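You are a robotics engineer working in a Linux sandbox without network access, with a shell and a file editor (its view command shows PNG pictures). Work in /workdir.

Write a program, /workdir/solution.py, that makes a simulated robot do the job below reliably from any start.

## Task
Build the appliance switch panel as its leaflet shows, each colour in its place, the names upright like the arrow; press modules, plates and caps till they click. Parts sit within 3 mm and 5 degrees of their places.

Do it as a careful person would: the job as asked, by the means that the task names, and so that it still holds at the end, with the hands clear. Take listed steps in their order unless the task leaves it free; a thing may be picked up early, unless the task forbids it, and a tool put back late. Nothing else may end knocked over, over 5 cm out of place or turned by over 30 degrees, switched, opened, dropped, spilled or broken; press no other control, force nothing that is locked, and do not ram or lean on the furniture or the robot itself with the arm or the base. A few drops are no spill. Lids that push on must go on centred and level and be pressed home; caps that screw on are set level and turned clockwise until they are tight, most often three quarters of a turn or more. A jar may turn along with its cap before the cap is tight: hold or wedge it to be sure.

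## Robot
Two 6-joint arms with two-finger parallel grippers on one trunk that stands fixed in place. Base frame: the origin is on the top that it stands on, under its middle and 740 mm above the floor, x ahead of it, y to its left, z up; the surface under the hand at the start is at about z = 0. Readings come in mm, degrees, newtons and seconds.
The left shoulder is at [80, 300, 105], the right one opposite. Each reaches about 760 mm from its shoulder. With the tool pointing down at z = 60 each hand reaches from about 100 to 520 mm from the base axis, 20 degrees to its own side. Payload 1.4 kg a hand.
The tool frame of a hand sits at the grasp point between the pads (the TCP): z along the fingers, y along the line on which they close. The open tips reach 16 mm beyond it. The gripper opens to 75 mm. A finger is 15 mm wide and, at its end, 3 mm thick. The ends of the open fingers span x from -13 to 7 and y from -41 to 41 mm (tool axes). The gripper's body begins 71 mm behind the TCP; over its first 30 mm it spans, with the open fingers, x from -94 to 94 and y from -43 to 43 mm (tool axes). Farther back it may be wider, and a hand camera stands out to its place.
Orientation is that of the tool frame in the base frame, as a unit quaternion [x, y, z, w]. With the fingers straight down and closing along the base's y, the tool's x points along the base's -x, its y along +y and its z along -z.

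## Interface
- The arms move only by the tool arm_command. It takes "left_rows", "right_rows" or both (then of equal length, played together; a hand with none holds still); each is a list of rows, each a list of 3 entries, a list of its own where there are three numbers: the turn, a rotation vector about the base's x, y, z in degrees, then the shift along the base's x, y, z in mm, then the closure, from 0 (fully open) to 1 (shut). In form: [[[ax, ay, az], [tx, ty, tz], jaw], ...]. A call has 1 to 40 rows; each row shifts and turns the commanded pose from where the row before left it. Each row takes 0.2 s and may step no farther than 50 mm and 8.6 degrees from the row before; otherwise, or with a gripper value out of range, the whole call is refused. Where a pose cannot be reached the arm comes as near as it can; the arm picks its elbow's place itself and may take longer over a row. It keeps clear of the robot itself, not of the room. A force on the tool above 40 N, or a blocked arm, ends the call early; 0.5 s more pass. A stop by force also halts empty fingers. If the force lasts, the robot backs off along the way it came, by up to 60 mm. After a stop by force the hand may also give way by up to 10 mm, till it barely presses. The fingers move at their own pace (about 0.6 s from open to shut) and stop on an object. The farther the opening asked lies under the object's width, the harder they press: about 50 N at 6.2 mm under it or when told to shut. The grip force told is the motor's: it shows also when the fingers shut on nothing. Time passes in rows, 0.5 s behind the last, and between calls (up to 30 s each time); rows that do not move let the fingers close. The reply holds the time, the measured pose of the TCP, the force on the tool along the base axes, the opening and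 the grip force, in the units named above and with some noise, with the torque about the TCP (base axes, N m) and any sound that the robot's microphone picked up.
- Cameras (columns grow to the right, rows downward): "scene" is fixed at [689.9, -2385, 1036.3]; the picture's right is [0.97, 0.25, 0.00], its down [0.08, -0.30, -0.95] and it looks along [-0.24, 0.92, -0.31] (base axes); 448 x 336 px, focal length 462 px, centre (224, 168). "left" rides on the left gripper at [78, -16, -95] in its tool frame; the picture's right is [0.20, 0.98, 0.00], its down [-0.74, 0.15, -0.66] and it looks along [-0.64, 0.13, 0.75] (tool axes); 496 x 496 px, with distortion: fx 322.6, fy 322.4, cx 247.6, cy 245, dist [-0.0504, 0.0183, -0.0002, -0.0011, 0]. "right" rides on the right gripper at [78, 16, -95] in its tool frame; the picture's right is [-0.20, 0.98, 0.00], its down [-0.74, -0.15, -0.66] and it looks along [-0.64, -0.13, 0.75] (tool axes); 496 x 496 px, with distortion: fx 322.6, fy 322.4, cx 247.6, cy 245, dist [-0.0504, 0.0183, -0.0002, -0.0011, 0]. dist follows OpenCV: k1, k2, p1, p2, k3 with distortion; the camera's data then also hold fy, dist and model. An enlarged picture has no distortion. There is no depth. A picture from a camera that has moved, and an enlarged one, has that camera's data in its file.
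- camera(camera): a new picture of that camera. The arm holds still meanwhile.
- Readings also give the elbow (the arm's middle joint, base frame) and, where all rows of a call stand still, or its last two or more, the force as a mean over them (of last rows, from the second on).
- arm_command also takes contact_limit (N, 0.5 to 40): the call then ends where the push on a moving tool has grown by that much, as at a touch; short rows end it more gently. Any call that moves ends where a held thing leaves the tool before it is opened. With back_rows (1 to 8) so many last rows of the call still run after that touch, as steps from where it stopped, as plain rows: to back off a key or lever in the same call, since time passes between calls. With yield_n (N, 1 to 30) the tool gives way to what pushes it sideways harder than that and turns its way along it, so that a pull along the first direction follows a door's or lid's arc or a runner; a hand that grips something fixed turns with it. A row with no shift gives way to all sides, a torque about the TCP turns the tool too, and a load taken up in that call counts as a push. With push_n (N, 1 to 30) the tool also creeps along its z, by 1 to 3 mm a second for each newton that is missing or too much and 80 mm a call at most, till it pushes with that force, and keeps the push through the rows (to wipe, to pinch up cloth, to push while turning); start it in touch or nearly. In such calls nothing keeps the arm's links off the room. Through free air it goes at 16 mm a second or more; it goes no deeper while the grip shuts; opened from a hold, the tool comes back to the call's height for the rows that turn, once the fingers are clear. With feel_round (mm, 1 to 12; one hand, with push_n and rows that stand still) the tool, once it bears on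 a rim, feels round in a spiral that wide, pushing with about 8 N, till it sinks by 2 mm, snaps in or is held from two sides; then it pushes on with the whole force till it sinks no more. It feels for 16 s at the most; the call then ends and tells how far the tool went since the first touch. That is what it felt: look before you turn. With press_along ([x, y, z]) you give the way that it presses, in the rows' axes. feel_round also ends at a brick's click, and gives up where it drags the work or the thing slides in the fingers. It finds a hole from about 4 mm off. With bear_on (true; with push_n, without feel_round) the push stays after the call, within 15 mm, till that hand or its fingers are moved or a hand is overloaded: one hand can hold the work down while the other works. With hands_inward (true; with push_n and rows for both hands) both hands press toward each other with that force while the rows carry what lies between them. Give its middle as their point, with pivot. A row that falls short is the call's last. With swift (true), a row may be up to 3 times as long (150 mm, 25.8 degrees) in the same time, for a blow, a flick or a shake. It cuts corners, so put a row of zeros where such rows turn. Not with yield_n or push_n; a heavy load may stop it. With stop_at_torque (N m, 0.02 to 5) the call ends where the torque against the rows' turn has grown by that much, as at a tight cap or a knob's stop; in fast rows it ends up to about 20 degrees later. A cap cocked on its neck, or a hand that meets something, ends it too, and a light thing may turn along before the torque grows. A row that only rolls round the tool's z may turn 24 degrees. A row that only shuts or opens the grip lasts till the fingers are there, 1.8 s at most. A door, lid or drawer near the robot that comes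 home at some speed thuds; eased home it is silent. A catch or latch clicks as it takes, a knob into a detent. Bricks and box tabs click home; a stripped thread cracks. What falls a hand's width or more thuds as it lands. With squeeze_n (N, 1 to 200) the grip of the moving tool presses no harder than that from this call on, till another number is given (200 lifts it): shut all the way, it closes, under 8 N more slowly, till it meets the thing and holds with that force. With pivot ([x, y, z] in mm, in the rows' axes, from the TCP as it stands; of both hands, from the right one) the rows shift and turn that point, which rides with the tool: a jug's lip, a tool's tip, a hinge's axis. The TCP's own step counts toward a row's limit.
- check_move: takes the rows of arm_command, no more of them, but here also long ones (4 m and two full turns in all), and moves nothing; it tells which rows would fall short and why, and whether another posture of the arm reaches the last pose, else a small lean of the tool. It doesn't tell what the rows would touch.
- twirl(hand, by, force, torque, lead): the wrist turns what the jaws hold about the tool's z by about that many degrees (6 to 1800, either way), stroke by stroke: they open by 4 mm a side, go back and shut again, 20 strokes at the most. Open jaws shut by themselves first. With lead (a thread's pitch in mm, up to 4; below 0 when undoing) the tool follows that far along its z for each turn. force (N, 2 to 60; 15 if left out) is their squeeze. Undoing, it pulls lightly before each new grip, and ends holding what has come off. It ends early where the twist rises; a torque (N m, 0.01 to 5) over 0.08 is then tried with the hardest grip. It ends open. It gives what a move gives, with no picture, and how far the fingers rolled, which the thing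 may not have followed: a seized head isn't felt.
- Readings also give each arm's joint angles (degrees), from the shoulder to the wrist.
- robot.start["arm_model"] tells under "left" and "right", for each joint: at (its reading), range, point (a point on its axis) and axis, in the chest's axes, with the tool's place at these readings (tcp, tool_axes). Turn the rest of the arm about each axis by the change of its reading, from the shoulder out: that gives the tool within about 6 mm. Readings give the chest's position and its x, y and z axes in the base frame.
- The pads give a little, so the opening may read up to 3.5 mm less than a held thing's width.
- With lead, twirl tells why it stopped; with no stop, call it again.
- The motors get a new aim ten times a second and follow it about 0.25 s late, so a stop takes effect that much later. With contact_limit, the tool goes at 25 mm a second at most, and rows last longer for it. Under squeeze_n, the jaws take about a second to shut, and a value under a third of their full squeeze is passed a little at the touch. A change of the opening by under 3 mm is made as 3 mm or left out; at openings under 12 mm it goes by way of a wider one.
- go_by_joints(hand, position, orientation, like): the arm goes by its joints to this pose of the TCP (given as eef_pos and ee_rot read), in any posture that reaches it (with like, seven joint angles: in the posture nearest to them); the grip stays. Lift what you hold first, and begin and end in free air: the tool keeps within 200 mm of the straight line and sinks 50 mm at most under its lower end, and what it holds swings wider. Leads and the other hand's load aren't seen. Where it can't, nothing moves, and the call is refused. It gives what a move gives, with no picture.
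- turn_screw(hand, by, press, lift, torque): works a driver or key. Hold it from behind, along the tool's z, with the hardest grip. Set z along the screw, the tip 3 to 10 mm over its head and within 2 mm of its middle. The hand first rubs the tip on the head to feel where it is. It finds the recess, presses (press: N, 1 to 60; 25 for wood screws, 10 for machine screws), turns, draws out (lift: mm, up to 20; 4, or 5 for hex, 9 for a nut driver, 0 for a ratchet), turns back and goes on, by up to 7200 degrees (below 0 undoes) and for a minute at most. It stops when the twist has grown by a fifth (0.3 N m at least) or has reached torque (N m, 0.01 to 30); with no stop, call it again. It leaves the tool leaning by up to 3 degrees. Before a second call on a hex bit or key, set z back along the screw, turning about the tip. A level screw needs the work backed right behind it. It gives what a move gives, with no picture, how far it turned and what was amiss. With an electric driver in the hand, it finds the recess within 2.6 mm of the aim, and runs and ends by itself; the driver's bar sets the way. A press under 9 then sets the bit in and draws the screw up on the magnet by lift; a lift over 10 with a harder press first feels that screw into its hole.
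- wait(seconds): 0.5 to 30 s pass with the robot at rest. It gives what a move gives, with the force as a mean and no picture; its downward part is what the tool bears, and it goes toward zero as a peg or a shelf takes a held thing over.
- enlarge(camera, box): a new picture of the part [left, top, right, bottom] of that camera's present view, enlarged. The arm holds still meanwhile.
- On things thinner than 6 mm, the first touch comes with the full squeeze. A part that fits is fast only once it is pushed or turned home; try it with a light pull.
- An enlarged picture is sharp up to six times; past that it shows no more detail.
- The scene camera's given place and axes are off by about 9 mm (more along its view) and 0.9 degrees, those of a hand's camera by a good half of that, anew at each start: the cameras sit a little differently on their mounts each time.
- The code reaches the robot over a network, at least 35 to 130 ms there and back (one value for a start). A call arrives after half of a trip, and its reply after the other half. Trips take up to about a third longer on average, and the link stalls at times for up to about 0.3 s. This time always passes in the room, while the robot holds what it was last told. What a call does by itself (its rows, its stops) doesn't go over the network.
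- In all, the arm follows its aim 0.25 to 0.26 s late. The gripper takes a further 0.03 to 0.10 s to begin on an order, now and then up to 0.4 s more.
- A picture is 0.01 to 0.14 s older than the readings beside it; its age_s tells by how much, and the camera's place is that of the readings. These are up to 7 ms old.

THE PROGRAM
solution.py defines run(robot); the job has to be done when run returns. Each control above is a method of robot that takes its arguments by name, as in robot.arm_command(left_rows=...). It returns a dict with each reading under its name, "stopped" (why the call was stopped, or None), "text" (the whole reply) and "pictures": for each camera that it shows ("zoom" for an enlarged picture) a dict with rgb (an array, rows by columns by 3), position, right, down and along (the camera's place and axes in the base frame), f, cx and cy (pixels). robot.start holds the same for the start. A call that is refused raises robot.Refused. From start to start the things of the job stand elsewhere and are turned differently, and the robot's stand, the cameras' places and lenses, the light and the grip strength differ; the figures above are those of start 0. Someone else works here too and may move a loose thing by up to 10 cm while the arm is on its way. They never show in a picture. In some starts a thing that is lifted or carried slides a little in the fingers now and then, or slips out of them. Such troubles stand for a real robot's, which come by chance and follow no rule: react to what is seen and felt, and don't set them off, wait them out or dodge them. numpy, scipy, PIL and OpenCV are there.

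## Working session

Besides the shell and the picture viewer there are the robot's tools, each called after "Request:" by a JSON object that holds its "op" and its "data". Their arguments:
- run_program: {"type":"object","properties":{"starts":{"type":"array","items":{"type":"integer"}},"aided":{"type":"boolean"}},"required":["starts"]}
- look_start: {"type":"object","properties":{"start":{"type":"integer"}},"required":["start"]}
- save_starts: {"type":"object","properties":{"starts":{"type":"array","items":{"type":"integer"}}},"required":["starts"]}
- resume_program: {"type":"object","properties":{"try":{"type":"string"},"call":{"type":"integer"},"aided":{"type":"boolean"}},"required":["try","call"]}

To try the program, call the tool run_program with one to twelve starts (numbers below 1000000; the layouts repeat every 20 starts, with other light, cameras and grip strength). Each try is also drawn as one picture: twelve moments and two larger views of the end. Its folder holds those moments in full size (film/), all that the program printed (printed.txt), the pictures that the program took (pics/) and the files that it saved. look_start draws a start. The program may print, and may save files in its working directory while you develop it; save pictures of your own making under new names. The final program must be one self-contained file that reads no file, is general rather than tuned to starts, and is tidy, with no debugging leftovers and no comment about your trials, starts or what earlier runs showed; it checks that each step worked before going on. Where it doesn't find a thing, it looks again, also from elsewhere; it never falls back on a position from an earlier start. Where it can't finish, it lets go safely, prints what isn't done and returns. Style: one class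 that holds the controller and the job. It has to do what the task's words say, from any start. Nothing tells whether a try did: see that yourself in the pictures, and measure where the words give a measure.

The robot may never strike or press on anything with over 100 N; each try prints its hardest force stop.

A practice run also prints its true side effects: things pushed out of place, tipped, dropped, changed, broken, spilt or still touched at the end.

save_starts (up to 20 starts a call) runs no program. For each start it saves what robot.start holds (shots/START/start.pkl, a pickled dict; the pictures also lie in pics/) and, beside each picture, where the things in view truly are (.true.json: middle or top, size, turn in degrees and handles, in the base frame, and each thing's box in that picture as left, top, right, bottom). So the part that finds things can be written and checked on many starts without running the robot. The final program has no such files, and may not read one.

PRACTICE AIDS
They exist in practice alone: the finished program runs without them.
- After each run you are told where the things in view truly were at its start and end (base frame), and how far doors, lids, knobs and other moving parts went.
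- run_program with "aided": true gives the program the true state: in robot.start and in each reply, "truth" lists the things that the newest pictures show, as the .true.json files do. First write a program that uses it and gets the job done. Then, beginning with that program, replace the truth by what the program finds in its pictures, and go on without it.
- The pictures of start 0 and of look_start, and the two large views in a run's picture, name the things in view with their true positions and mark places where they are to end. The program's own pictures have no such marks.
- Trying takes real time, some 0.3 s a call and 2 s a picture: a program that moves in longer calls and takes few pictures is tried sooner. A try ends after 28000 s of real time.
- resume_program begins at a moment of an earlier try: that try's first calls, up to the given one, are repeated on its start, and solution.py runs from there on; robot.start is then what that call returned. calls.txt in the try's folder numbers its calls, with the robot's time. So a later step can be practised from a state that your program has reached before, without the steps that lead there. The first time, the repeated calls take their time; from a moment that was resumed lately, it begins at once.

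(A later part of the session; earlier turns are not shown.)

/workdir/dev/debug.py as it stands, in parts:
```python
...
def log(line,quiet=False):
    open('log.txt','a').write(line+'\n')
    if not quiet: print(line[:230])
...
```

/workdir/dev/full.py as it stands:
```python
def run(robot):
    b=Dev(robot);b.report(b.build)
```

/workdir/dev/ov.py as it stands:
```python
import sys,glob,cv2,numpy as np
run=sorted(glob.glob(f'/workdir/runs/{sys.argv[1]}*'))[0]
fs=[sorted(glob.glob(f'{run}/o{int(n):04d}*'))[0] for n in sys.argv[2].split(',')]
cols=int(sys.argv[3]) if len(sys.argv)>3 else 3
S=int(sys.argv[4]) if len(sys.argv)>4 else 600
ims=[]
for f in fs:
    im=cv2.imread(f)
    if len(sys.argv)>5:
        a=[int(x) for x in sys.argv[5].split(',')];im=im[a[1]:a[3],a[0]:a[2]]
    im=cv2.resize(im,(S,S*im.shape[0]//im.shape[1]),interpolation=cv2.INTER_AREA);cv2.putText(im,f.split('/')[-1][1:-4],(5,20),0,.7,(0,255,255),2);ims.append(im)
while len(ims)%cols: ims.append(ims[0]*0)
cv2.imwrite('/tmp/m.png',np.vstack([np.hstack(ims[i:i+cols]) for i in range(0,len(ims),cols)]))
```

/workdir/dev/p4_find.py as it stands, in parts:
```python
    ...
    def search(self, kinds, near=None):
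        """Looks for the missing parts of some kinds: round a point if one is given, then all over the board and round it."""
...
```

```bash
cd /workdir && cat > dev/lg.py <<'EOF'
import sys,glob,re
run=sorted(glob.glob(f'/workdir/runs/{sys.argv[1]}*'))[0];a,b=int(sys.argv[2]),int(sys.argv[3]);skip=sys.argv[4] if len(sys.argv)>4 else 'nudge|seen|inspect'
for l in open(run+'/log.txt'):
    m=re.match(r'(?:!! )?(\d+) ',l)
    if m and a<=int(m[1])<=b and not re.search(skip,l): print(re.sub(r' +',' ',l.rstrip())[:200])
EOF
python3 dev/lg.py 026_start207 553 640; python3 dev/ov.py 026_start207 568,597,602,642 2 600
```

```text
554 sunk holder off [ 0.49 0.89 16.9 0.27 -0.23 -0.37] fit [ 0.15 0.28 18.35 0.39 0.01 -0.55] 0.68 F None 19.8
!! 561 arm_command 647.4 None ['heard: snap']
562 click 28
562 pressed [-0.3, 0.06, 26.56] [-0.69 1.37 -2.48 -1.08 1.16 -0.23]
568 sits holder 1 [ 0.07 0.08 1.52 -0.62 -0.4 0.3 ] 0.8
568 refit holder [-0.04 1. 0. -0. -0. 0. ] 0.7
569 part plate 1 [285. 90. 20. 0. -0. 0.] [ 10. 0. -19. 0. -40. 0.] 8 0
573 refit plate [-0.45 -0.24 0. 0. -0. 0.03] 0.84
575 refit plate [ 0.11 -0.06 0. -0. -0. -0.05] 0.7
581 align True 3 [-0.6 -0.5 -2.12 -0.02 -0.08 -0.01] 0.78
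583 refit plate [ 0.91 -0.09 0. -0. -0. -0.1 ] 0.71
595 align True 6 [ 0.27 -0.08 -1.08 0.17 0.19 0.01] 0.8
597 closed 51.2 53.9 [ 0.21 0.2 0.08 -0.63 -0.16 0.19] 0.67
602 look False 0.4
604 look False 0.36
605 look False 0.35
605 align False
606 look False 0.4
606 align False
608 look False 0.4
609 look False 0.39
609 align False
610 look False 0.35
610 align False
612 look False 0.39
613 look False 0.4
613 align False
614 look False 0.37
614 align False
616 look False 0.34
617 look False 0.39
617 align False
618 look False 0.39
618 align False
618 FAILED the plate 1 did not go in
624 part plate 2 [284. 4. 20. 0. -0. 0.] [ 7. 0. -20. 0. -25. 0.] 16 0
628 refit plate [ 0.32 -0.39 0. -0. -0. 0.05] 0.76
630 refit plate [ 1.25 1.57 0. -0. -0. -0.4 ] 0.75
632 look True 0.55
636 align True 3 [-0.13 -0.71 4.2 1.63 -0.84 0.31] 0.69
638 look False 0.34
638 align False
638 MISSED plate 2 [286. 5. 20. 0. -0. -0.]
```

View /tmp/m.png

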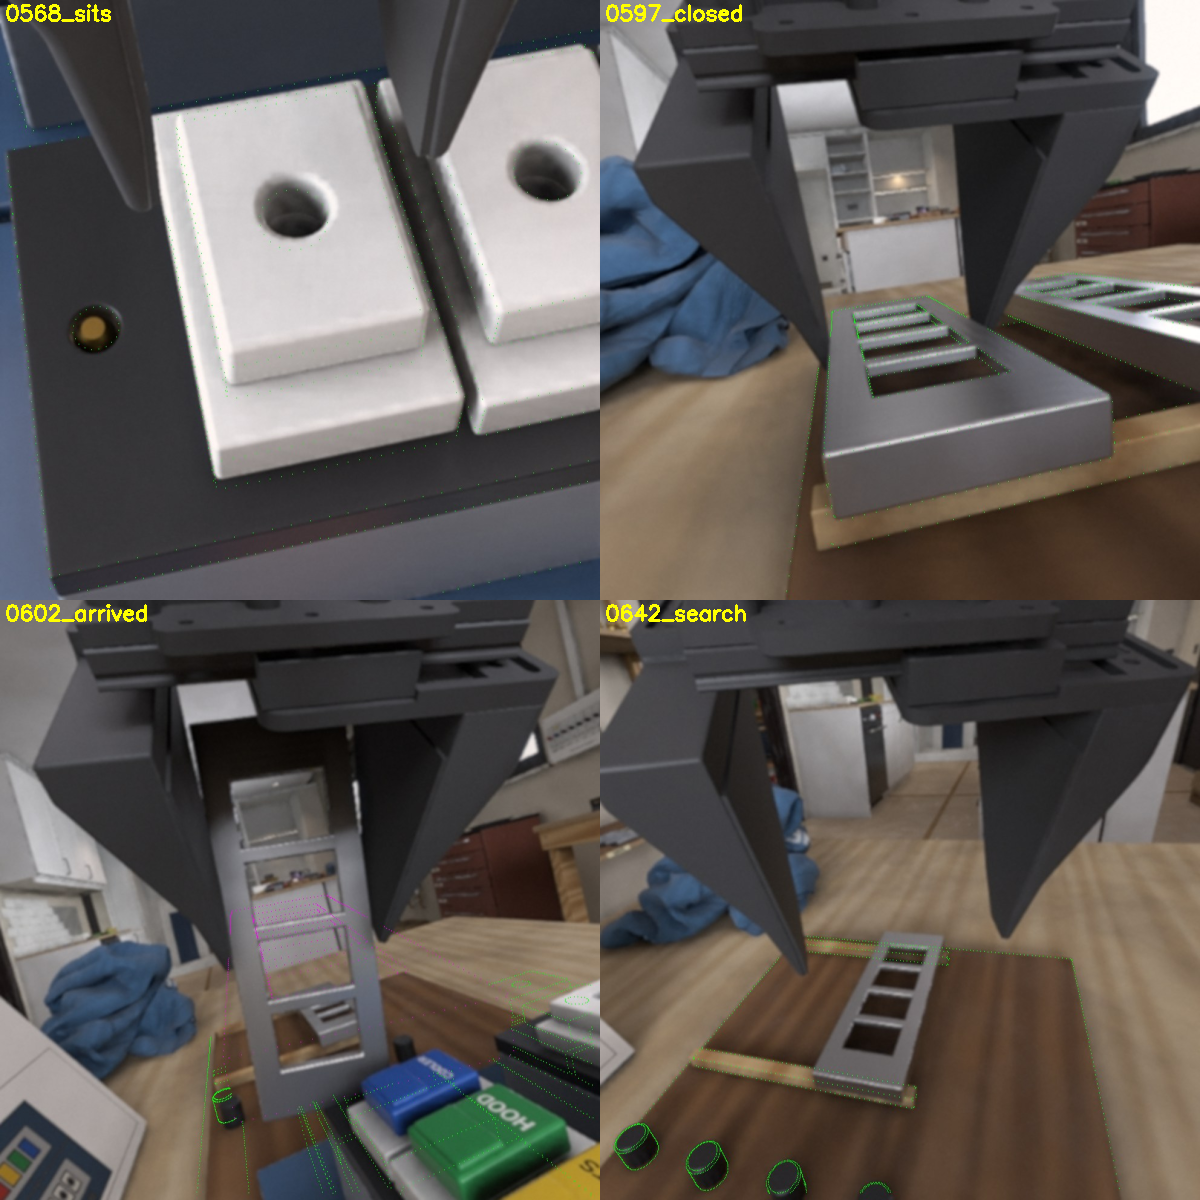

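```bash
cd /workdir && python3 dev/lg.py 026_start203 60 80; python3 dev/lg.py 026_start203 205 250 'nudge|align'; ls runs/026_start203/o0[0-2]* | xargs -n1 basename | tr '\n' ' '; grep -c . runs/026_start203/log.txt; python3 dev/lg.py 026_start203 0 60 'nudge|align|refit|seen|inspect' 
```

```text
60 refit switch [ 0.31 0.23 0. 0. -0. 0.07] 0.8
!! 79 arm_command 152.5 None ["right hand out of reach, approached as far as the arm can: row 23 (row 23: the arm would meet the robot's body; short by 9.0 mm and 2.0 degrees)"]
207 held [ 0.01 -0.01 -0.04 0. 0.04 -0.03] 0.72 0.72 40.9
210 sunk switch off [ 0.14 -0.25 15.44 -1.19 1.14 -0.06] fit [-0. -0.16 15.47 -1.08 1.36 0.08] 0.81 F None 40.9
!! 216 arm_command 312.5 None ['heard: snap']
217 click 24
217 pressed [-2.07, 0.15, 21.79] [ 1.3 -1.48 -2.94 -1.78 1.2 -0.15]
224 sits blue switch 4 [ 0.72 0.13 0.14 -0.05 -0.26 0.42] 0.72
224 refit switch [ 0.14 0.15 0. -0. -0. 0.32] 0.59
228 seen switch [160. -85. 12. -0. 0. -0.] 0.6 0.74
229 refit switch [ 0.14 -0.14 -0. -0. 0. 0.01] 0.83
229 inspect switch [160. -85. 12.] yellow [244. 221. 97.] 2.61
229 name yellow [0.21 0.03]
229 found switch yellow [160. -85. 12. -0. 0. -0.]
232 seen switch [ 12. -81. 34. 0. 0. 90.] 0.48 0.51
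232 seen switch [-32. -81. 34. -0. 0. 90.] 0.47 0.53
233 refit switch [ 0.59 -1.73 0. -0. -0. -0.16] 0.44
234 refit switch [-1.65 0.56 -0. -0. -0. -0.14] 0.44
240 seen switch [-181. 245. -0. 0. -0. 90.] 0.47 0.53
241 refit switch [ 1.2 -0.87 -0. 0. 0. -3.03] 0.35
244 seen switch [281. -85. 12. 0. -0. 0.] 0.64 0.7
244 seen switch [282. -85. 12. -0. 0. 174.] 0.47 0.6
245 refit switch [ 0.33 -0.32 -0. 0. -0. -0.18] 0.88
245 inspect switch [281. -85. 12.] red [221. 90. 77.] 1.84
245 name red [0.34 0.01]
245 found switch red [281. -85. 12. 0. -0. -0.]
248 seen switch [-160. -85. 12. 0. -0. -0.] 0.57 0.73
248 seen switch [-167. -25. 34. -0. -0. -1.] 0.46 0.51
249 refit switch [ 0.27 0.13 0. 0. -0. 0.16] 0.79
249 inspect switch [-160. -85. 12.] grey [210. 205. 194.] 2.88
250 refit switch [ 0.11 -1.02 -0. -0. -0. 0.61] 0.38
o0014_search.jpg o0026_search.jpg o0031_search.jpg o0039_search.jpg o0047_search.jpg o0050_search.jpg o0053_search.jpg o0056_search.jpg o0059_search.jpg o0063_search.jpg o0066_search.jpg o0069_search.jpg o0072_search.jpg o0075_search.jpg o0078_search.jpg o0082_search.jpg o0085_search.jpg o0097_closed.jpg o0102_arrived.jpg o0118_hover.jpg o0125_sits.jpg o0140_closed.jpg o0145_arrived.jpg o0151_hover.jpg o0159_sits.jpg o0191_closed.jpg o0197_arrived.jpg o0207_hover.jpg o0224_sits.jpg o0228_search.jpg o0232_search.jpg o0237_search.jpg o0240_search.jpg o0244_search.jpg o0248_search.jpg o0253_search.jpg o0256_search.jpg o0259_search.jpg o0264_search.jpg o0272_search.jpg o0278_search.jpg o0281_search.jpg o0284_search.jpg o0287_search.jpg o0290_search.jpg o0294_search.jpg o0298_search.jpg 683
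7 labels [np.float64(0.52), np.float64(0.0), np.float64(0.5), np.float64(0.0)]
15 found cap None [163. -22. 12. -0. -0. -0.]
16 found cap None [163. 64. 12. 0. -0. 0.]
17 found cap None [163. 21. 12. 0. 0. 0.]
18 name yellow [0.32 0.02]
18 found switch yellow [160. -85. 12. -0. -0. -0.]
19 found plate None [285. 91. 20. 0. -0. -0.]
20 name blue [0.42 0.02]
20 found switch blue [220. -85. 12. 0. -0. -0.]
21 found cap None [163. 107. 12. -0. -0. 0.]
22 name red [0.41 0.02]
22 found switch red [280. -85. 12. 0. 0. -0.]
23 found plate None [285. 4. 20. 0. -0. -0.]
27 found holder None [341. -85. 12. -0. 0. -0.]
32 found frame None [-285. 90. 20. 0. 0. 0.]
32 found frame None [-285. 4. 20. 0. 0. 0.]
33 found fuse black [-165. -9. 15. 0. 0. 0.]
34 found fuse red [-165. 27. 15. 0. 0. 0.]
35 found fuse red [-165. 63. 15. 0. 0. 0.]
36 found fuse black [-165. 100. 15. 0. 0. 0.]
41 found holder None [-220. -85. 12. 0. 0. 0.]
42 found holder None [-340. -85. 12. 0. 0. 0.]
43 found holder None [-280. -85. 12. 0. 0. 0.]
```

```bash
cd /workdir && python3 dev/lg.py 026_start200 0 60 'nudge|align|refit|seen|inspect|name|cap|fuse'; python3 dev/lg.py 026_start200 470 650 'nudge|align|held' | head -60; ls runs/026_start200/o0[4-7]* | xargs -n1 basename | tr '\n' ' '
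```

```text
7 labels [np.float64(0.41), np.float64(0.0), np.float64(0.34), np.float64(0.0)]
15 found switch yellow [159. -85. 12. -0. -0. 0.]
20 found plate None [285. 91. 20. 0. -0. 0.]
21 found switch blue [219. -85. 12. 0. -0. -0.]
22 found switch red [279. -85. 12. 0. -0. -0.]
23 found plate None [285. 5. 20. 0. -0. 0.]
27 found switch green [339. -85. 12. 0. -0. -0.]
31 found frame None [-286. 91. 20. 0. 0. -0.]
31 found frame None [-285. 4. 20. 0. -0. -0.]
39 found holder None [-220. -85. 12. 0. -0. -0.]
40 found holder None [-340. -85. 12. 0. 0. 0.]
41 found holder None [-160. -85. 12. 0. 0. 0.]
42 found holder None [-280. -85. 12. 0. -0. 0.]
43 part frame 1 [-286. 91. 20. 0. 0. -0.] [ -0. 0. -17. 0. 0. 0.] 16 0
56 closed 51.1 35.6 [ 0.13 0.51 0. -0.1 0.53 -0.23] 0.78
472 sunk holder off [-0.29 -0.43 16.28 -1.19 0.55 0.39] fit [-1.22 -0.33 16.48 -1.07 2.21 0.14] 0.81 F None 41.0
!! 478 arm_command 568.2 None ['heard: snap']
479 click 24
479 pressed [0.3, 0.06, 23.77] [ 2.2 -1.93 -1.72 -1.6 0.44 0.38]
485 sits holder 2 [ 0.21 -0.07 0.4 -0.16 -1.13 0.73] 0.86
485 refit holder [-0.12 -0.01 0. -0. 0. 0.77] 0.81
488 part holder 1 [-280. -85. 12. 0. -0. 0.] [ -0. -0. -48. -0. 0. -90.] 16 0
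492 refit holder [-0.51 -0.38 0. 0. -0. -0.21] 0.7
494 refit holder [ 0.06 0.06 0. 0. -0. 0.16] 0.73
498 refit holder [-0.04 0. 0. 0. -0. 0.04] 0.66
503 closed 20.1 50.0 [-0.38 0.07 0. 0.14 -0.5 -0.63] 0.77
509 refit frame [ 0.2 0.22 -0. -0. 0. -0.15] 0.72
512 refit frame [-0.02 0. -0. 0. 0. 0. ] 0.67
523 sunk holder off [-0.03 0.41 15.81 -0.77 0.72 0.24] fit [-0.4 -0.12 17. -0.74 1.04 0.22] 0.75 F None 19.9
!! 528 arm_command 623.6 None ['heard: snap']
529 click 20
529 pressed [0.69, 0.29, 18.85] [-0.16 1.95 -0.89 -0.65 0.95 0.3 ]
535 sits holder 1 [ 0.26 -0.05 2.01 -0.29 -0.43 0.67] 0.8
535 MISSED holder 1 [-41. -40. 53. -0. -0. 1.]
542 seen holder [-37. -87. 34. 0. -0. 90.] 0.54 0.55
543 refit holder [ 0.02 2.44 0. 0. -0. -0.01] 0.43
588 seen holder [ 516. -120. -0. -0. 0. 94.] 0.39 0.51
588 seen holder [ 526. -118. -0. -0. 0. 93.] 0.38 0.5
588 seen holder [ 536. -118. 0. -0. 0. 93.] 0.37 0.58
589 refit holder [-0.01 0.23 0. -0. -0. 0.56] 0.3
590 refit holder [-0.01 0.05 -0. -0. 0. 0.05] 0.06
591 refit holder [-0.07 0.17 -0. -0. -0. 0.24] 0.18
600 seen holder [-37. -87. 34. 0. -0. 90.] 0.54 0.52
601 refit holder [-0.24 2.32 0. 0. 0. -0.12] 0.43
646 seen holder [ 534. -116. 0. -0. 0. 93.] 0.38 0.56
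647 refit holder [-0.01 0.12 -0. -0. -0. 1. ] 0.32
650 FAILED no part within reach was found for the holder 1
o0401_closed.jpg o0407_arrived.jpg o0419_hover.jpg o0434_sits.jpg o0452_closed.jpg o0458_arrived.jpg o0470_hover.jpg o0485_sits.jpg o0503_closed.jpg o0509_arrived.jpg o0521_hover.jpg o0535_lost.jpg o0535_sits.jpg o0539_search.jpg o0542_search.jpg o0546_search.jpg o0549_search.jpg o0552_search.jpg o0555_search.jpg o0558_search.jpg o0561_search.jpg o0564_search.jpg o0567_search.jpg o0570_search.jpg o0573_search.jpg o0576_search.jpg o0579_search.jpg o0582_search.jpg o0585_search.jpg o0588_search.jpg o0594_search.jpg o0597_search.jpg o0600_search.jpg o0604_search.jpg o0607_search.jpg o0610_search.jpg o0613_search.jpg o0616_search.jpg o0619_search.jpg o0622_search.jpg o0625_search.jpg o0628_search.jpg o0631_search.jpg o0634_search.jpg o0637_search.jpg o0640_search.jpg o0643_search.jpg o0646_search.jpg o0650_search.jpg o0668_closed.jpg o0673_arrived.jpg o0689_hover.jpg o0701_sits.jpg o0718_closed.jpg o0722_lost.jpg o0726_search.jpg o0745_closed.jpg o0750_arrived.jpg o0760_hover.jpg o0772_lost.jpg o0772_sits.jpg o0776_search.jpg o0779_search.jpg o0782_search.jpg o0785_search.jpg o0788_search.jpg o0791_search.jpg o0794_search.jpg o0797_search.jpg 
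```

```bash
cd /workdir && python3 dev/lg.py 026_start209 440 690 'nudge' | grep -v "align True [0-3] " | head -90
```

```text
441 refit holder [-0.62 0.31 0. -0. 0. -0.05] 0.79
443 refit holder [ 0.17 0.67 0. -0. 0. 0.18] 0.7
445 refit holder [ 0.35 0.24 0. 0. 0. -0.27] 0.6
454 closed 41.2 51.8 [-1.47 0.13 0.01 -0.04 1.21 -0.57] 0.55
460 held [-0.16 -0.05 0.02 -0.02 0.32 -0.01] 0.58 0.55 41.2
460 refit frame [ 0.97 -0.08 0. -0. -0. 0.17] 0.7
463 held [-0.06 0.03 0.04 0.09 0.04 0.06] 0.61 0.58 41.2
463 refit frame [ 0.05 -0.05 0. 0. 0. -0.1 ] 0.75
470 held [-0.03 -0.88 0.04 -0.38 0.24 0.38] 0.58 0.61 41.2
481 align True 5 [-0.16 -0.13 -0.19 0.03 -0.29 0.19] 0.71
482 held [-0.01 0.83 0.05 0.34 -0.18 -0.44] 0.59 0.58 40.9
486 held [-0.02 0.03 0.05 0.01 -0.08 0.01] 0.6 0.59 40.9
488 sunk holder off [ 0.48 0.02 16.67 -0.5 0.91 0.42] fit [-1.02 -0.15 18.66 -0.66 1.58 0.35] 0.85 F None 41.2
!! 494 arm_command 589.7 None ['heard: snap']
495 click 24
495 pressed [-0.35, -0.3, 22.73] [ 3.12 -1.14 -2.66 -0.86 0.89 0.4 ]
501 sits holder 2 [-1.29 0.03 1.52 -0.66 1.97 0.93] 0.81
501 refit holder [ 0.42 0.48 0. -0. 0. 1.11] 0.58
502 part holder 1 [-160. -85. 12. 0. 0. 0.] [ -0. 0. -40. 0. 0. 0.] 16 0
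506 refit holder [-0.34 0.18 0. -0. 0. -0.15] 0.77
508 refit holder [ 0.13 -0.07 0. -0. 0. 0.11] 0.82
510 refit holder [ 0.01 -0.02 0. -0. 0. 0.03] 0.82
517 closed 40.9 52.0 [-0.17 -0.51 0.01 -0.29 0.33 -0.21] 0.73
523 held [-0.08 -0.03 0.02 0.03 0.26 -0.36] 0.78 0.73 40.9
524 refit frame [-0.33 0.19 0. 0. -0. 0.03] 0.86
527 held [ 0.04 -0.06 -0.09 -0.12 -0.11 0.22] 0.76 0.78 40.9
527 refit frame [-0.07 0.06 0. -0. 0. -0.14] 0.81
532 held [ 0.04 -0.04 -0.07 -0.11 -0. 0. ] 0.76 0.76 40.9
534 sunk holder off [-0.22 -0.45 15.96 -1.36 1.11 0.34] fit [-0.86 -0.33 15.93 -0.99 2.59 0.02] 0.83 F None 40.9
!! 539 arm_command 640.0 None ['heard: snap']
540 click 20
540 pressed [0.2, -0.32, 18.26] [ 1.38 -1.18 -0.66 -1.83 1.18 0.21]
546 sits holder 1 [-0.15 -0.32 1.15 -0.96 0.52 0.7 ] 0.73
546 refit holder [ 0.75 0.21 0. -0. 0. 0.83] 0.62
547 part plate 1 [284. 90. 20. 0. -0. 0.] [ 8. 0. -20. 0. -30. 0.] 16 0
551 refit plate [-0.39 -0.15 0. 0. -0. 0. ] 0.86
553 refit plate [ 0.48 0.18 0. -0. -0. -0.05] 0.74
559 refit plate [ 0.37 0.03 0. -0. -0. -0.01] 0.72
569 align True 5 [ 0.05 0.09 -0.64 0.1 0.66 -0.06] 0.81
571 closed 51.0 52.1 [ 0.26 0.19 0.13 -0.08 -0.24 -0.21] 0.75
576 held [-0.01 0.07 0.17 0.48 -1.19 0.02] 0.74 0.75 51.0
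576 refit frame [ 0.1 1.24 -0. 0. 0. 1.24] 0.59
578 held [ 0.02 0. 0.1 -0.42 0.03 0.06] 0.74 0.74 51.0
578 refit frame [-0.31 0.34 -0. 0. -0. 0.57] 0.38
587 align True 4 [ 0.34 -0.06 0.87 0.65 -0.1 0.07] 0.67
590 held [-0.24 0.02 0.03 0.41 0.05 0. ] 0.76 0.74 51.0
594 sunk plate off [ 0.29 -1.19 7.08 -1.19 -0.18 0.05] fit [ 0.55 -1.22 7.09 -1.62 -0.33 0.06] 0.72 F None 51.0
596 held [ 0.26 -0.01 -0.01 -0.25 -0.19 0. ] 0.75 0.76 51.0
596 refit frame [ 0.1 -0.99 0. 0. 0. -0.56] 0.42
604 held [-0.15 0.02 -0. 0.3 0.06 0.01] 0.74 0.75 51.0
608 sunk plate off [-0.45 0.1 7.08 -1.8 0.25 0.2 ] fit [-0.45 0.04 7.2 -2.33 0.15 0.22] 0.74 F None 51.0
610 held [-0.11 -0.02 0.09 -0.13 -0.11 -0.02] 0.76 0.74 51.0
610 refit frame [-0.5 0.27 0. -0. 0. 0.51] 0.43
616 held [ 0.12 -0.03 0.01 -0.24 -0.04 0.03] 0.75 0.76 51.0
620 sunk plate off [ 0.09 -0.02 7.16 -1.98 -0.03 0.29] fit [-0.02 -0.01 7.24 -2.17 0. 0.24] 0.72 F None 51.0
622 held [-0.07 -0. -0.01 0.16 -0.04 -0.06] 0.77 0.75 51.0
622 refit frame [-0.75 0.6 0. -0. 0. 0.55] 0.46
634 align True 4 [ 0.03 -0.04 -0.12 0.27 0.01 -0.1 ] 0.69
634 held [-0.2 0.03 0.09 0.12 0.08 0.04] 0.75 0.77 51.0
638 sunk plate off [-0.21 0.13 7.28 -1.39 -0.07 0.31] fit [-0.05 0.09 7.26 -1.82 -0.12 0.32] 0.74 F None 51.0
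638 FAILED the plate 1 did not go in
644 part plate 2 [284. 4. 20. 0. -0. 0.] [ 5. 0. -20. 0. -20. 0.] 16 0
648 refit plate [ 0.68 -0.06 0. -0. -0. 0. ] 0.8
650 refit plate [-0.07 0.02 0. -0. -0. 0.14] 0.8
654 refit plate [ 0.96 0.35 0. -0. -0. -0.12] 0.81
658 closed 51.0 52.0 [ 0.13 -0.44 -0.1 -0.11 -0.2 -0.1 ] 0.82
663 held [ 0.14 -0.05 -0.14 -0.34 -0.09 -0.07] 0.77 0.82 51.0
663 refit frame [ 0. 0.04 -0. -0. 0. 0.04] 0.61
665 held [ 0.03 0.04 -0.03 0.21 0. 0.1 ] 0.76 0.77 51.0
665 refit frame [ 0. -0. -0. -0. -0. 0.] 0.0
671 held [ 0.02 -0. -0.04 -0.01 -0.01 0.01] 0.78 0.76 51.0
673 sunk plate off [-0.27 -0.07 2.39 -1.02 0.75 -0.1 ] fit [-0.29 -0.05 2.37 -1.4 0.75 -0.11] 0.73 F None 51.0
!! 678 arm_command 805.0 None ['heard: snap']
679 click 24
679 pressed [0.26, -0.67, 22.21] [-3.25 -1.93 -5.25 -1.42 1.89 -0.1 ]
684 look True 0.53
684 sits plate 2 [ 0.4 0.46 -0.01 -0.32 -0.21 -0.24] 0.75
684 refit plate [ 0.26 0.16 0. 0. -0. 0.17] 0.58
685 part black fuse 4 [-165. -9. 15. 0. 0. 0.] [ -0. -0. -34. -0. 0. -60.] 16 0
690 refit fuse [-0.22 -0.13 0. -0. 0. 0. ] 0.89
```

```bash
cd /workdir && python3 dev/lg.py 026_start211 330 640 'nudge|align|held|refit|closed' ; ls runs/026_start209/o0[56]* runs/026_start211/o06* | xargs -n1 basename | tr '\n' ' '
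```

```text
331 sits red switch 1 [ 0.24 -0.03 0.9 -0.92 -0.8 0.2 ] 0.72
334 part holder 4 [-220. -85. 12. 0. -0. 0.] [ -0. -0. -48. -0. 0. -90.] 16 0
369 sunk holder off [ 0.11 -0.15 16.68 -1.21 0.79 0.29] fit [ 0.08 0.05 16.64 -1.03 0.86 0.05] 0.79 F None 19.8
!! 374 arm_command 450.8 None ['heard: snap']
375 click 20
375 pressed [-0.55, -0.15, 18.86] [ 0.68 0.47 -0.76 -1.32 1.26 0.05]
382 sits holder 4 [ 0.52 0.31 1.75 -0.22 -0.31 0.44] 0.81
383 part holder 3 [-340. -85. 12. 0. 0. 0.] [ -0. -0. -48. -0. 0. -90.] 16 0
416 sunk holder off [ 0.47 0.42 15.23 -0.61 0.61 0.59] fit [ 0.23 0.31 15.36 -0.72 0.95 0.57] 0.79 F None 19.8
!! 422 arm_command 509.9 None ['heard: snap']
423 click 24
423 pressed [-0.28, 0.51, 22.45] [-0.39 1.78 -1.27 -0.59 1.27 0.61]
429 sits holder 3 [ 0.31 0.24 1.25 -0.26 0.08 0.93] 0.8
430 part holder 2 [-160. -85. 12. 0. 0. 0.] [ -0. 0. -40. 0. 0. 0.] 16 0
463 sunk holder off [-0.35 -0.28 16.77 -1.14 0.51 0.24] fit [ 0.48 -0.26 16.56 -0.87 -0.7 0.02] 0.79 F None 41.0
!! 469 arm_command 565.9 None ['heard: snap']
470 click 24
470 pressed [1.14, -0.95, 24.06] [ 1.51 -1.4 -1.42 -1.48 0.2 0.73]
476 sits holder 2 [ 0.08 0.09 1. -0.39 -0.72 0.54] 0.91
479 part holder 1 [-280. -85. 12. 0. 0. 0.] [ -0. -0. -48. -0. 0. -90.] 16 0
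516 sunk holder off [ 0.18 -0.03 16.58 -0.89 0.4 0.05] fit [ 0.18 0.18 16.59 -0.66 0.18 -0.1 ] 0.78 F None 19.8
!! 523 arm_command 626.4 None ['heard: snap']
524 click 28
524 pressed [-1.28, -0.35, 25.78] [-1.08 1.18 -2.41 -1.98 1.72 0.23]
531 sits holder 1 [ 0.79 0.19 1.87 -0.58 -0.18 0.33] 0.77
532 part plate 1 [284. 89. 20. -0. 0. -0.] [ 9. 0. -20. 0. -35. 0.] 16 0
575 sunk plate off [-0.01 -0.32 1.89 -1.2 0.28 -0.08] fit [-0.13 -0.11 2.14 -1.11 0.16 0.04] 0.78 F None 51.2
!! 580 arm_command 693.5 None ['heard: snap']
581 click 24
581 pressed [0.89, -1.38, 22.15] [-4.18 -4.15 -7.18 -2.47 1.64 -0.19]
586 sits plate 1 [-0. 0.81 0.74 -0.93 0.18 -0.88] 0.81
587 part plate 2 [284. 4. 20. -0. 0. -0.] [ 5. 0. -20. 0. -20. 0.] 16 0
626 sunk plate off [-0.5 0.26 2.38 -1.02 1.04 0.16] fit [-0.47 0.25 2.33 -1.36 0.96 0.23] 0.79 F None 51.2
!! 627 arm_command 750.0 None ['heard: pop']
!! 628 arm_command 751.4 None ['heard: snap']
629 click 12
629 pressed [0.54, 0.94, 12.12] [-0.31 -0.64 0.42 -1.08 1.31 0.22]
634 sits plate 2 [-0.27 0.18 1.52 -0.21 -0.03 0.01] 0.82
635 part black fuse 4 [-165. -9. 15. 0. 0. 0.] [ -0. -0. -34. -0. 0. -60.] 16 0
o0501_sits.jpg o0517_closed.jpg o0524_arrived.jpg o0532_hover.jpg o0546_sits.jpg o0571_closed.jpg o0576_arrived.jpg o0590_hover.jpg o0594_stalled.jpg o0604_hover.jpg o0608_stalled.jpg o0616_hover.jpg o0620_stalled.jpg o0634_hover.jpg o0638_stalled.jpg o0658_closed.jpg o0663_arrived.jpg o0671_hover.jpg o0684_badlook.jpg o0684_sits.jpg o0605_closed.jpg o0610_arrived.jpg o0624_hover.jpg o0634_sits.jpg o0651_closed.jpg o0658_arrived.jpg o0667_hover.jpg o0676_sits.jpg o0695_closed.jpg 
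```

```bash
cd /workdir && python3 - <<'EOF'
import re,glob,numpy as np,collections
for d in sorted(glob.glob('runs/026*')):
    part=None;cl=collections.defaultdict(list);st=[]
    for l in open(d+'/log.txt'):
        m=re.match(r'(\d+) part (.*?) \[',l)
        if m: part=m[2]
        m=re.match(r'(\d+) held \[(.*?)\] (\S+) (\S+) (\S+)',l)
        if m:
            v=np.array(m[2].split(),float)
            if np.abs(v/(1,1,1,2.5,2.5,2.5)).max()>1 or float(m[3])<.56: print(d[-3:],part,l.strip())
        m=re.match(r'(\d+) click (\d+)',l)
        if m: cl[[k for k in('switch','holder','plate','cap') if k in part][0]].append(int(m[2]))
    print(d[-3:],dict(cl),'stalls',[f[-17:-12] for f in sorted(glob.glob(d+'/*stalled*'))])
EOF
head -c 700 shots/0/pics/*right*.true.json
```

```text
200 {'switch': [20, 20, 24, 20], 'holder': [20, 20, 24, 20], 'plate': [20, 20], 'cap': [16, 16, 20]} stalls []
203 plate 1 668 held [-4.01 -0.09 -0.36 -0.49  1.85  0.23] 0.59 0.83 51.0
203 plate 1 670 held [ 3.09  0.02  0.08  0.14  0.84 -0.12] 0.78 0.59 51.0
203 {'switch': [24, 20, 24], 'holder': [24, 24, 20], 'plate': [24, 20], 'cap': [24, 24, 24, 20]} stalls ['o0791', 'o0804', 'o0817', 'o0838']
207 {'switch': [20, 20, 20, 20], 'holder': [20, 20, 20, 28]} stalls []
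209 {'switch': [20, 20, 20, 20], 'holder': [20, 24, 24, 20], 'plate': [24], 'cap': [24, 20, 20, 20]} stalls ['o0594', 'o0608', 'o0620', 'o0638']
211 {'switch': [20, 28, 20, 24], 'holder': [20, 24, 24, 28], 'plate': [24, 12], 'cap': [20, 28, 20, 32]} stalls []
214 {'switch': [20, 20, 20, 20], 'holder': [20, 20, 20, 24], 'plate': [20, 20], 'cap': [16, 24, 20, 24]} stalls []
216 {'switch': [20, 20, 20, 20], 'holder': [20, 20, 20, 24], 'plate': [24, 20], 'cap': [20, 20, 20, 24]} stalls []
219 {'switch': [20, 20, 20, 20], 'holder': [20, 24, 20, 24], 'plate': [20, 24], 'cap': [20, 20, 20, 20]} stalls []
{"time_s": 0.0, "things": [{"name": "grid frame", "centre": [219.0, -14.0, 24.0], "size": [146.0, 52.0, 7.0], "yaw": -45.0, "tilt": 0, "foot_top_z": [20.0, 27.0]}, {"name": "grid frame", "centre": [158.0, -75.0, 24.0], "size": [146.0, 52.0, 7.0], "yaw": -45.0, "tilt": 0, "foot_top_z": [20.0, 27.0]}, {"name": "front plate", "centre": [622.0, -417.0, 26.0], "size": [146.0, 52.0, 12.0], "yaw": -45.0, "tilt": 0, "foot_top_z": [20.0, 33.0], "box": [476, 388, 503, 421]}, {"name": "front plate", "centre": [561.0, -478.0, 26.0], "size": [146.0, 52.0, 12.0], "yaw": -45.0, "tilt": 0, "foot_top_z": [20.0, 33.0], "box": [365, 402, 382, 415]}, {"name": "red switch module", "centre": [495.0, -537.0, 31.0]
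```

```bash
cd /workdir/dev; ls -la; cat build.sh; wc -l p*.py debug.py full.py
```

```text
total 264
drwxr-xr-x 2 agent agent  4096 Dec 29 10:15 .
drwxr-xr-x 8 agent agent  4096 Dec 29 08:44 ..
-rw-r--r-- 1 agent agent   701 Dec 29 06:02 a3.py
-rw-r--r-- 1 agent agent   967 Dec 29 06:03 a3b.py
-rw-r--r-- 1 agent agent  3493 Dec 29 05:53 ba.py
-rw-r--r-- 1 agent agent   656 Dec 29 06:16 ba2.py
-rw-r--r-- 1 agent agent  2291 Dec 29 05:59 base.py
-rwxr-xr-x 1 agent agent   289 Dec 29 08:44 build.sh
-rw-r--r-- 1 agent agent  4482 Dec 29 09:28 debug.py
-rw-r--r-- 1 agent agent   756 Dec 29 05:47 e1.py
-rw-r--r-- 1 agent agent  1252 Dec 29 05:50 e2.py
-rw-r--r-- 1 agent agent   386 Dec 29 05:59 e3.py
-rw-r--r-- 1 agent agent  1146 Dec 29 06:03 e4.py
-rw-r--r-- 1 agent agent   812 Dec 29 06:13 e5.py
-rw-r--r-- 1 agent agent   560 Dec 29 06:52 f1.py
-rw-r--r-- 1 agent agent  1151 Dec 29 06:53 f2.py
-rw-r--r-- 1 agent agent  1791 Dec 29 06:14 fing.py
-rw-r--r-- 1 agent agent  2247 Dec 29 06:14 fing2.py
-rw-r--r-- 1 agent agent    51 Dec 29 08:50 full.py
-rw-r--r-- 1 agent agent  1101 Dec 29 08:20 g1.py
-rw-r--r-- 1 agent agent   747 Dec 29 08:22 g2.py
-rw-r--r-- 1 agent agent  1411 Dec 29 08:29 g3.py
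-rw-r--r-- 1 agent agent   699 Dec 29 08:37 g4.py
-rw-r--r-- 1 agent agent   941 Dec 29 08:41 g5.py
-rw-r--r-- 1 agent agent   540 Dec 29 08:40 g6.py
-rw-r--r-- 1 agent agent  1632 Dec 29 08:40 g7.py
-rw-r--r-- 1 agent agent   460 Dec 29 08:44 g8.py
-rw-r--r-- 1 agent agent   394 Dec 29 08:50 g9.py
-rw-r--r-- 1 agent agent  3758 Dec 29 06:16 geo.py
-rw-r--r-- 1 agent agent  2652 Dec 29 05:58 k2.py
-rw-r--r-- 1 agent agent  1704 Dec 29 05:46 kin.py
-rw-r--r-- 1 agent agent   984 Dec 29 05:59 kinb.py
-rw-r--r-- 1 agent agent   342 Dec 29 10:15 lg.py
-rw-r--r-- 1 agent agent  1003 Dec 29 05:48 mont.py
-rw-r--r-- 1 agent agent   731 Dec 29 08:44 off.py
-rw-r--r-- 1 agent agent   711 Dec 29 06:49 ov.py
-rw-r--r-- 1 agent agent 29281 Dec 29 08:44 p1_model.py
-rw-r--r-- 1 agent agent 15202 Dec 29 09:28 p2_arm.py
-rw-r--r-- 1 agent agent  8410 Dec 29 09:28 p3_see.py
-rw-r--r-- 1 agent agent  7842 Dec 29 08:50 p4_find.py
-rw-r--r-- 1 agent agent 12312 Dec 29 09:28 p5_job.py
-rw-r--r-- 1 agent agent  1496 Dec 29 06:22 t1.py
-rw-r--r-- 1 agent agent  2060 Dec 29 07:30 t2.py
-rw-r--r-- 1 agent agent  1305 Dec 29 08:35 t3.py
-rw-r--r-- 1 agent agent  1052 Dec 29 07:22 t4.py
-rw-r--r-- 1 agent agent   705 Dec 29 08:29 t5.py
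-rw-r--r-- 1 agent agent   848 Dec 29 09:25 t6.py
-rw-r--r-- 1 agent agent  6040 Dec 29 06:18 vis.py
#!/bin/bash
cd /workdir/dev
if [ -z "$1" ]; then cat p1_model.py p2_arm.py p3_see.py p4_find.py p5_job.py > ../solution.py
else cat p1_model.py p2_arm.py p3_see.py p4_find.py p5_job.py debug.py $1 > ../solution.py; fi
python3 -c "import ast;ast.parse(open('/workdir/solution.py').read())"
  589 p1_model.py
  281 p2_arm.py
  146 p3_see.py
  136 p4_find.py
  251 p5_job.py
   78 debug.py
    2 full.py
 1483 total
```

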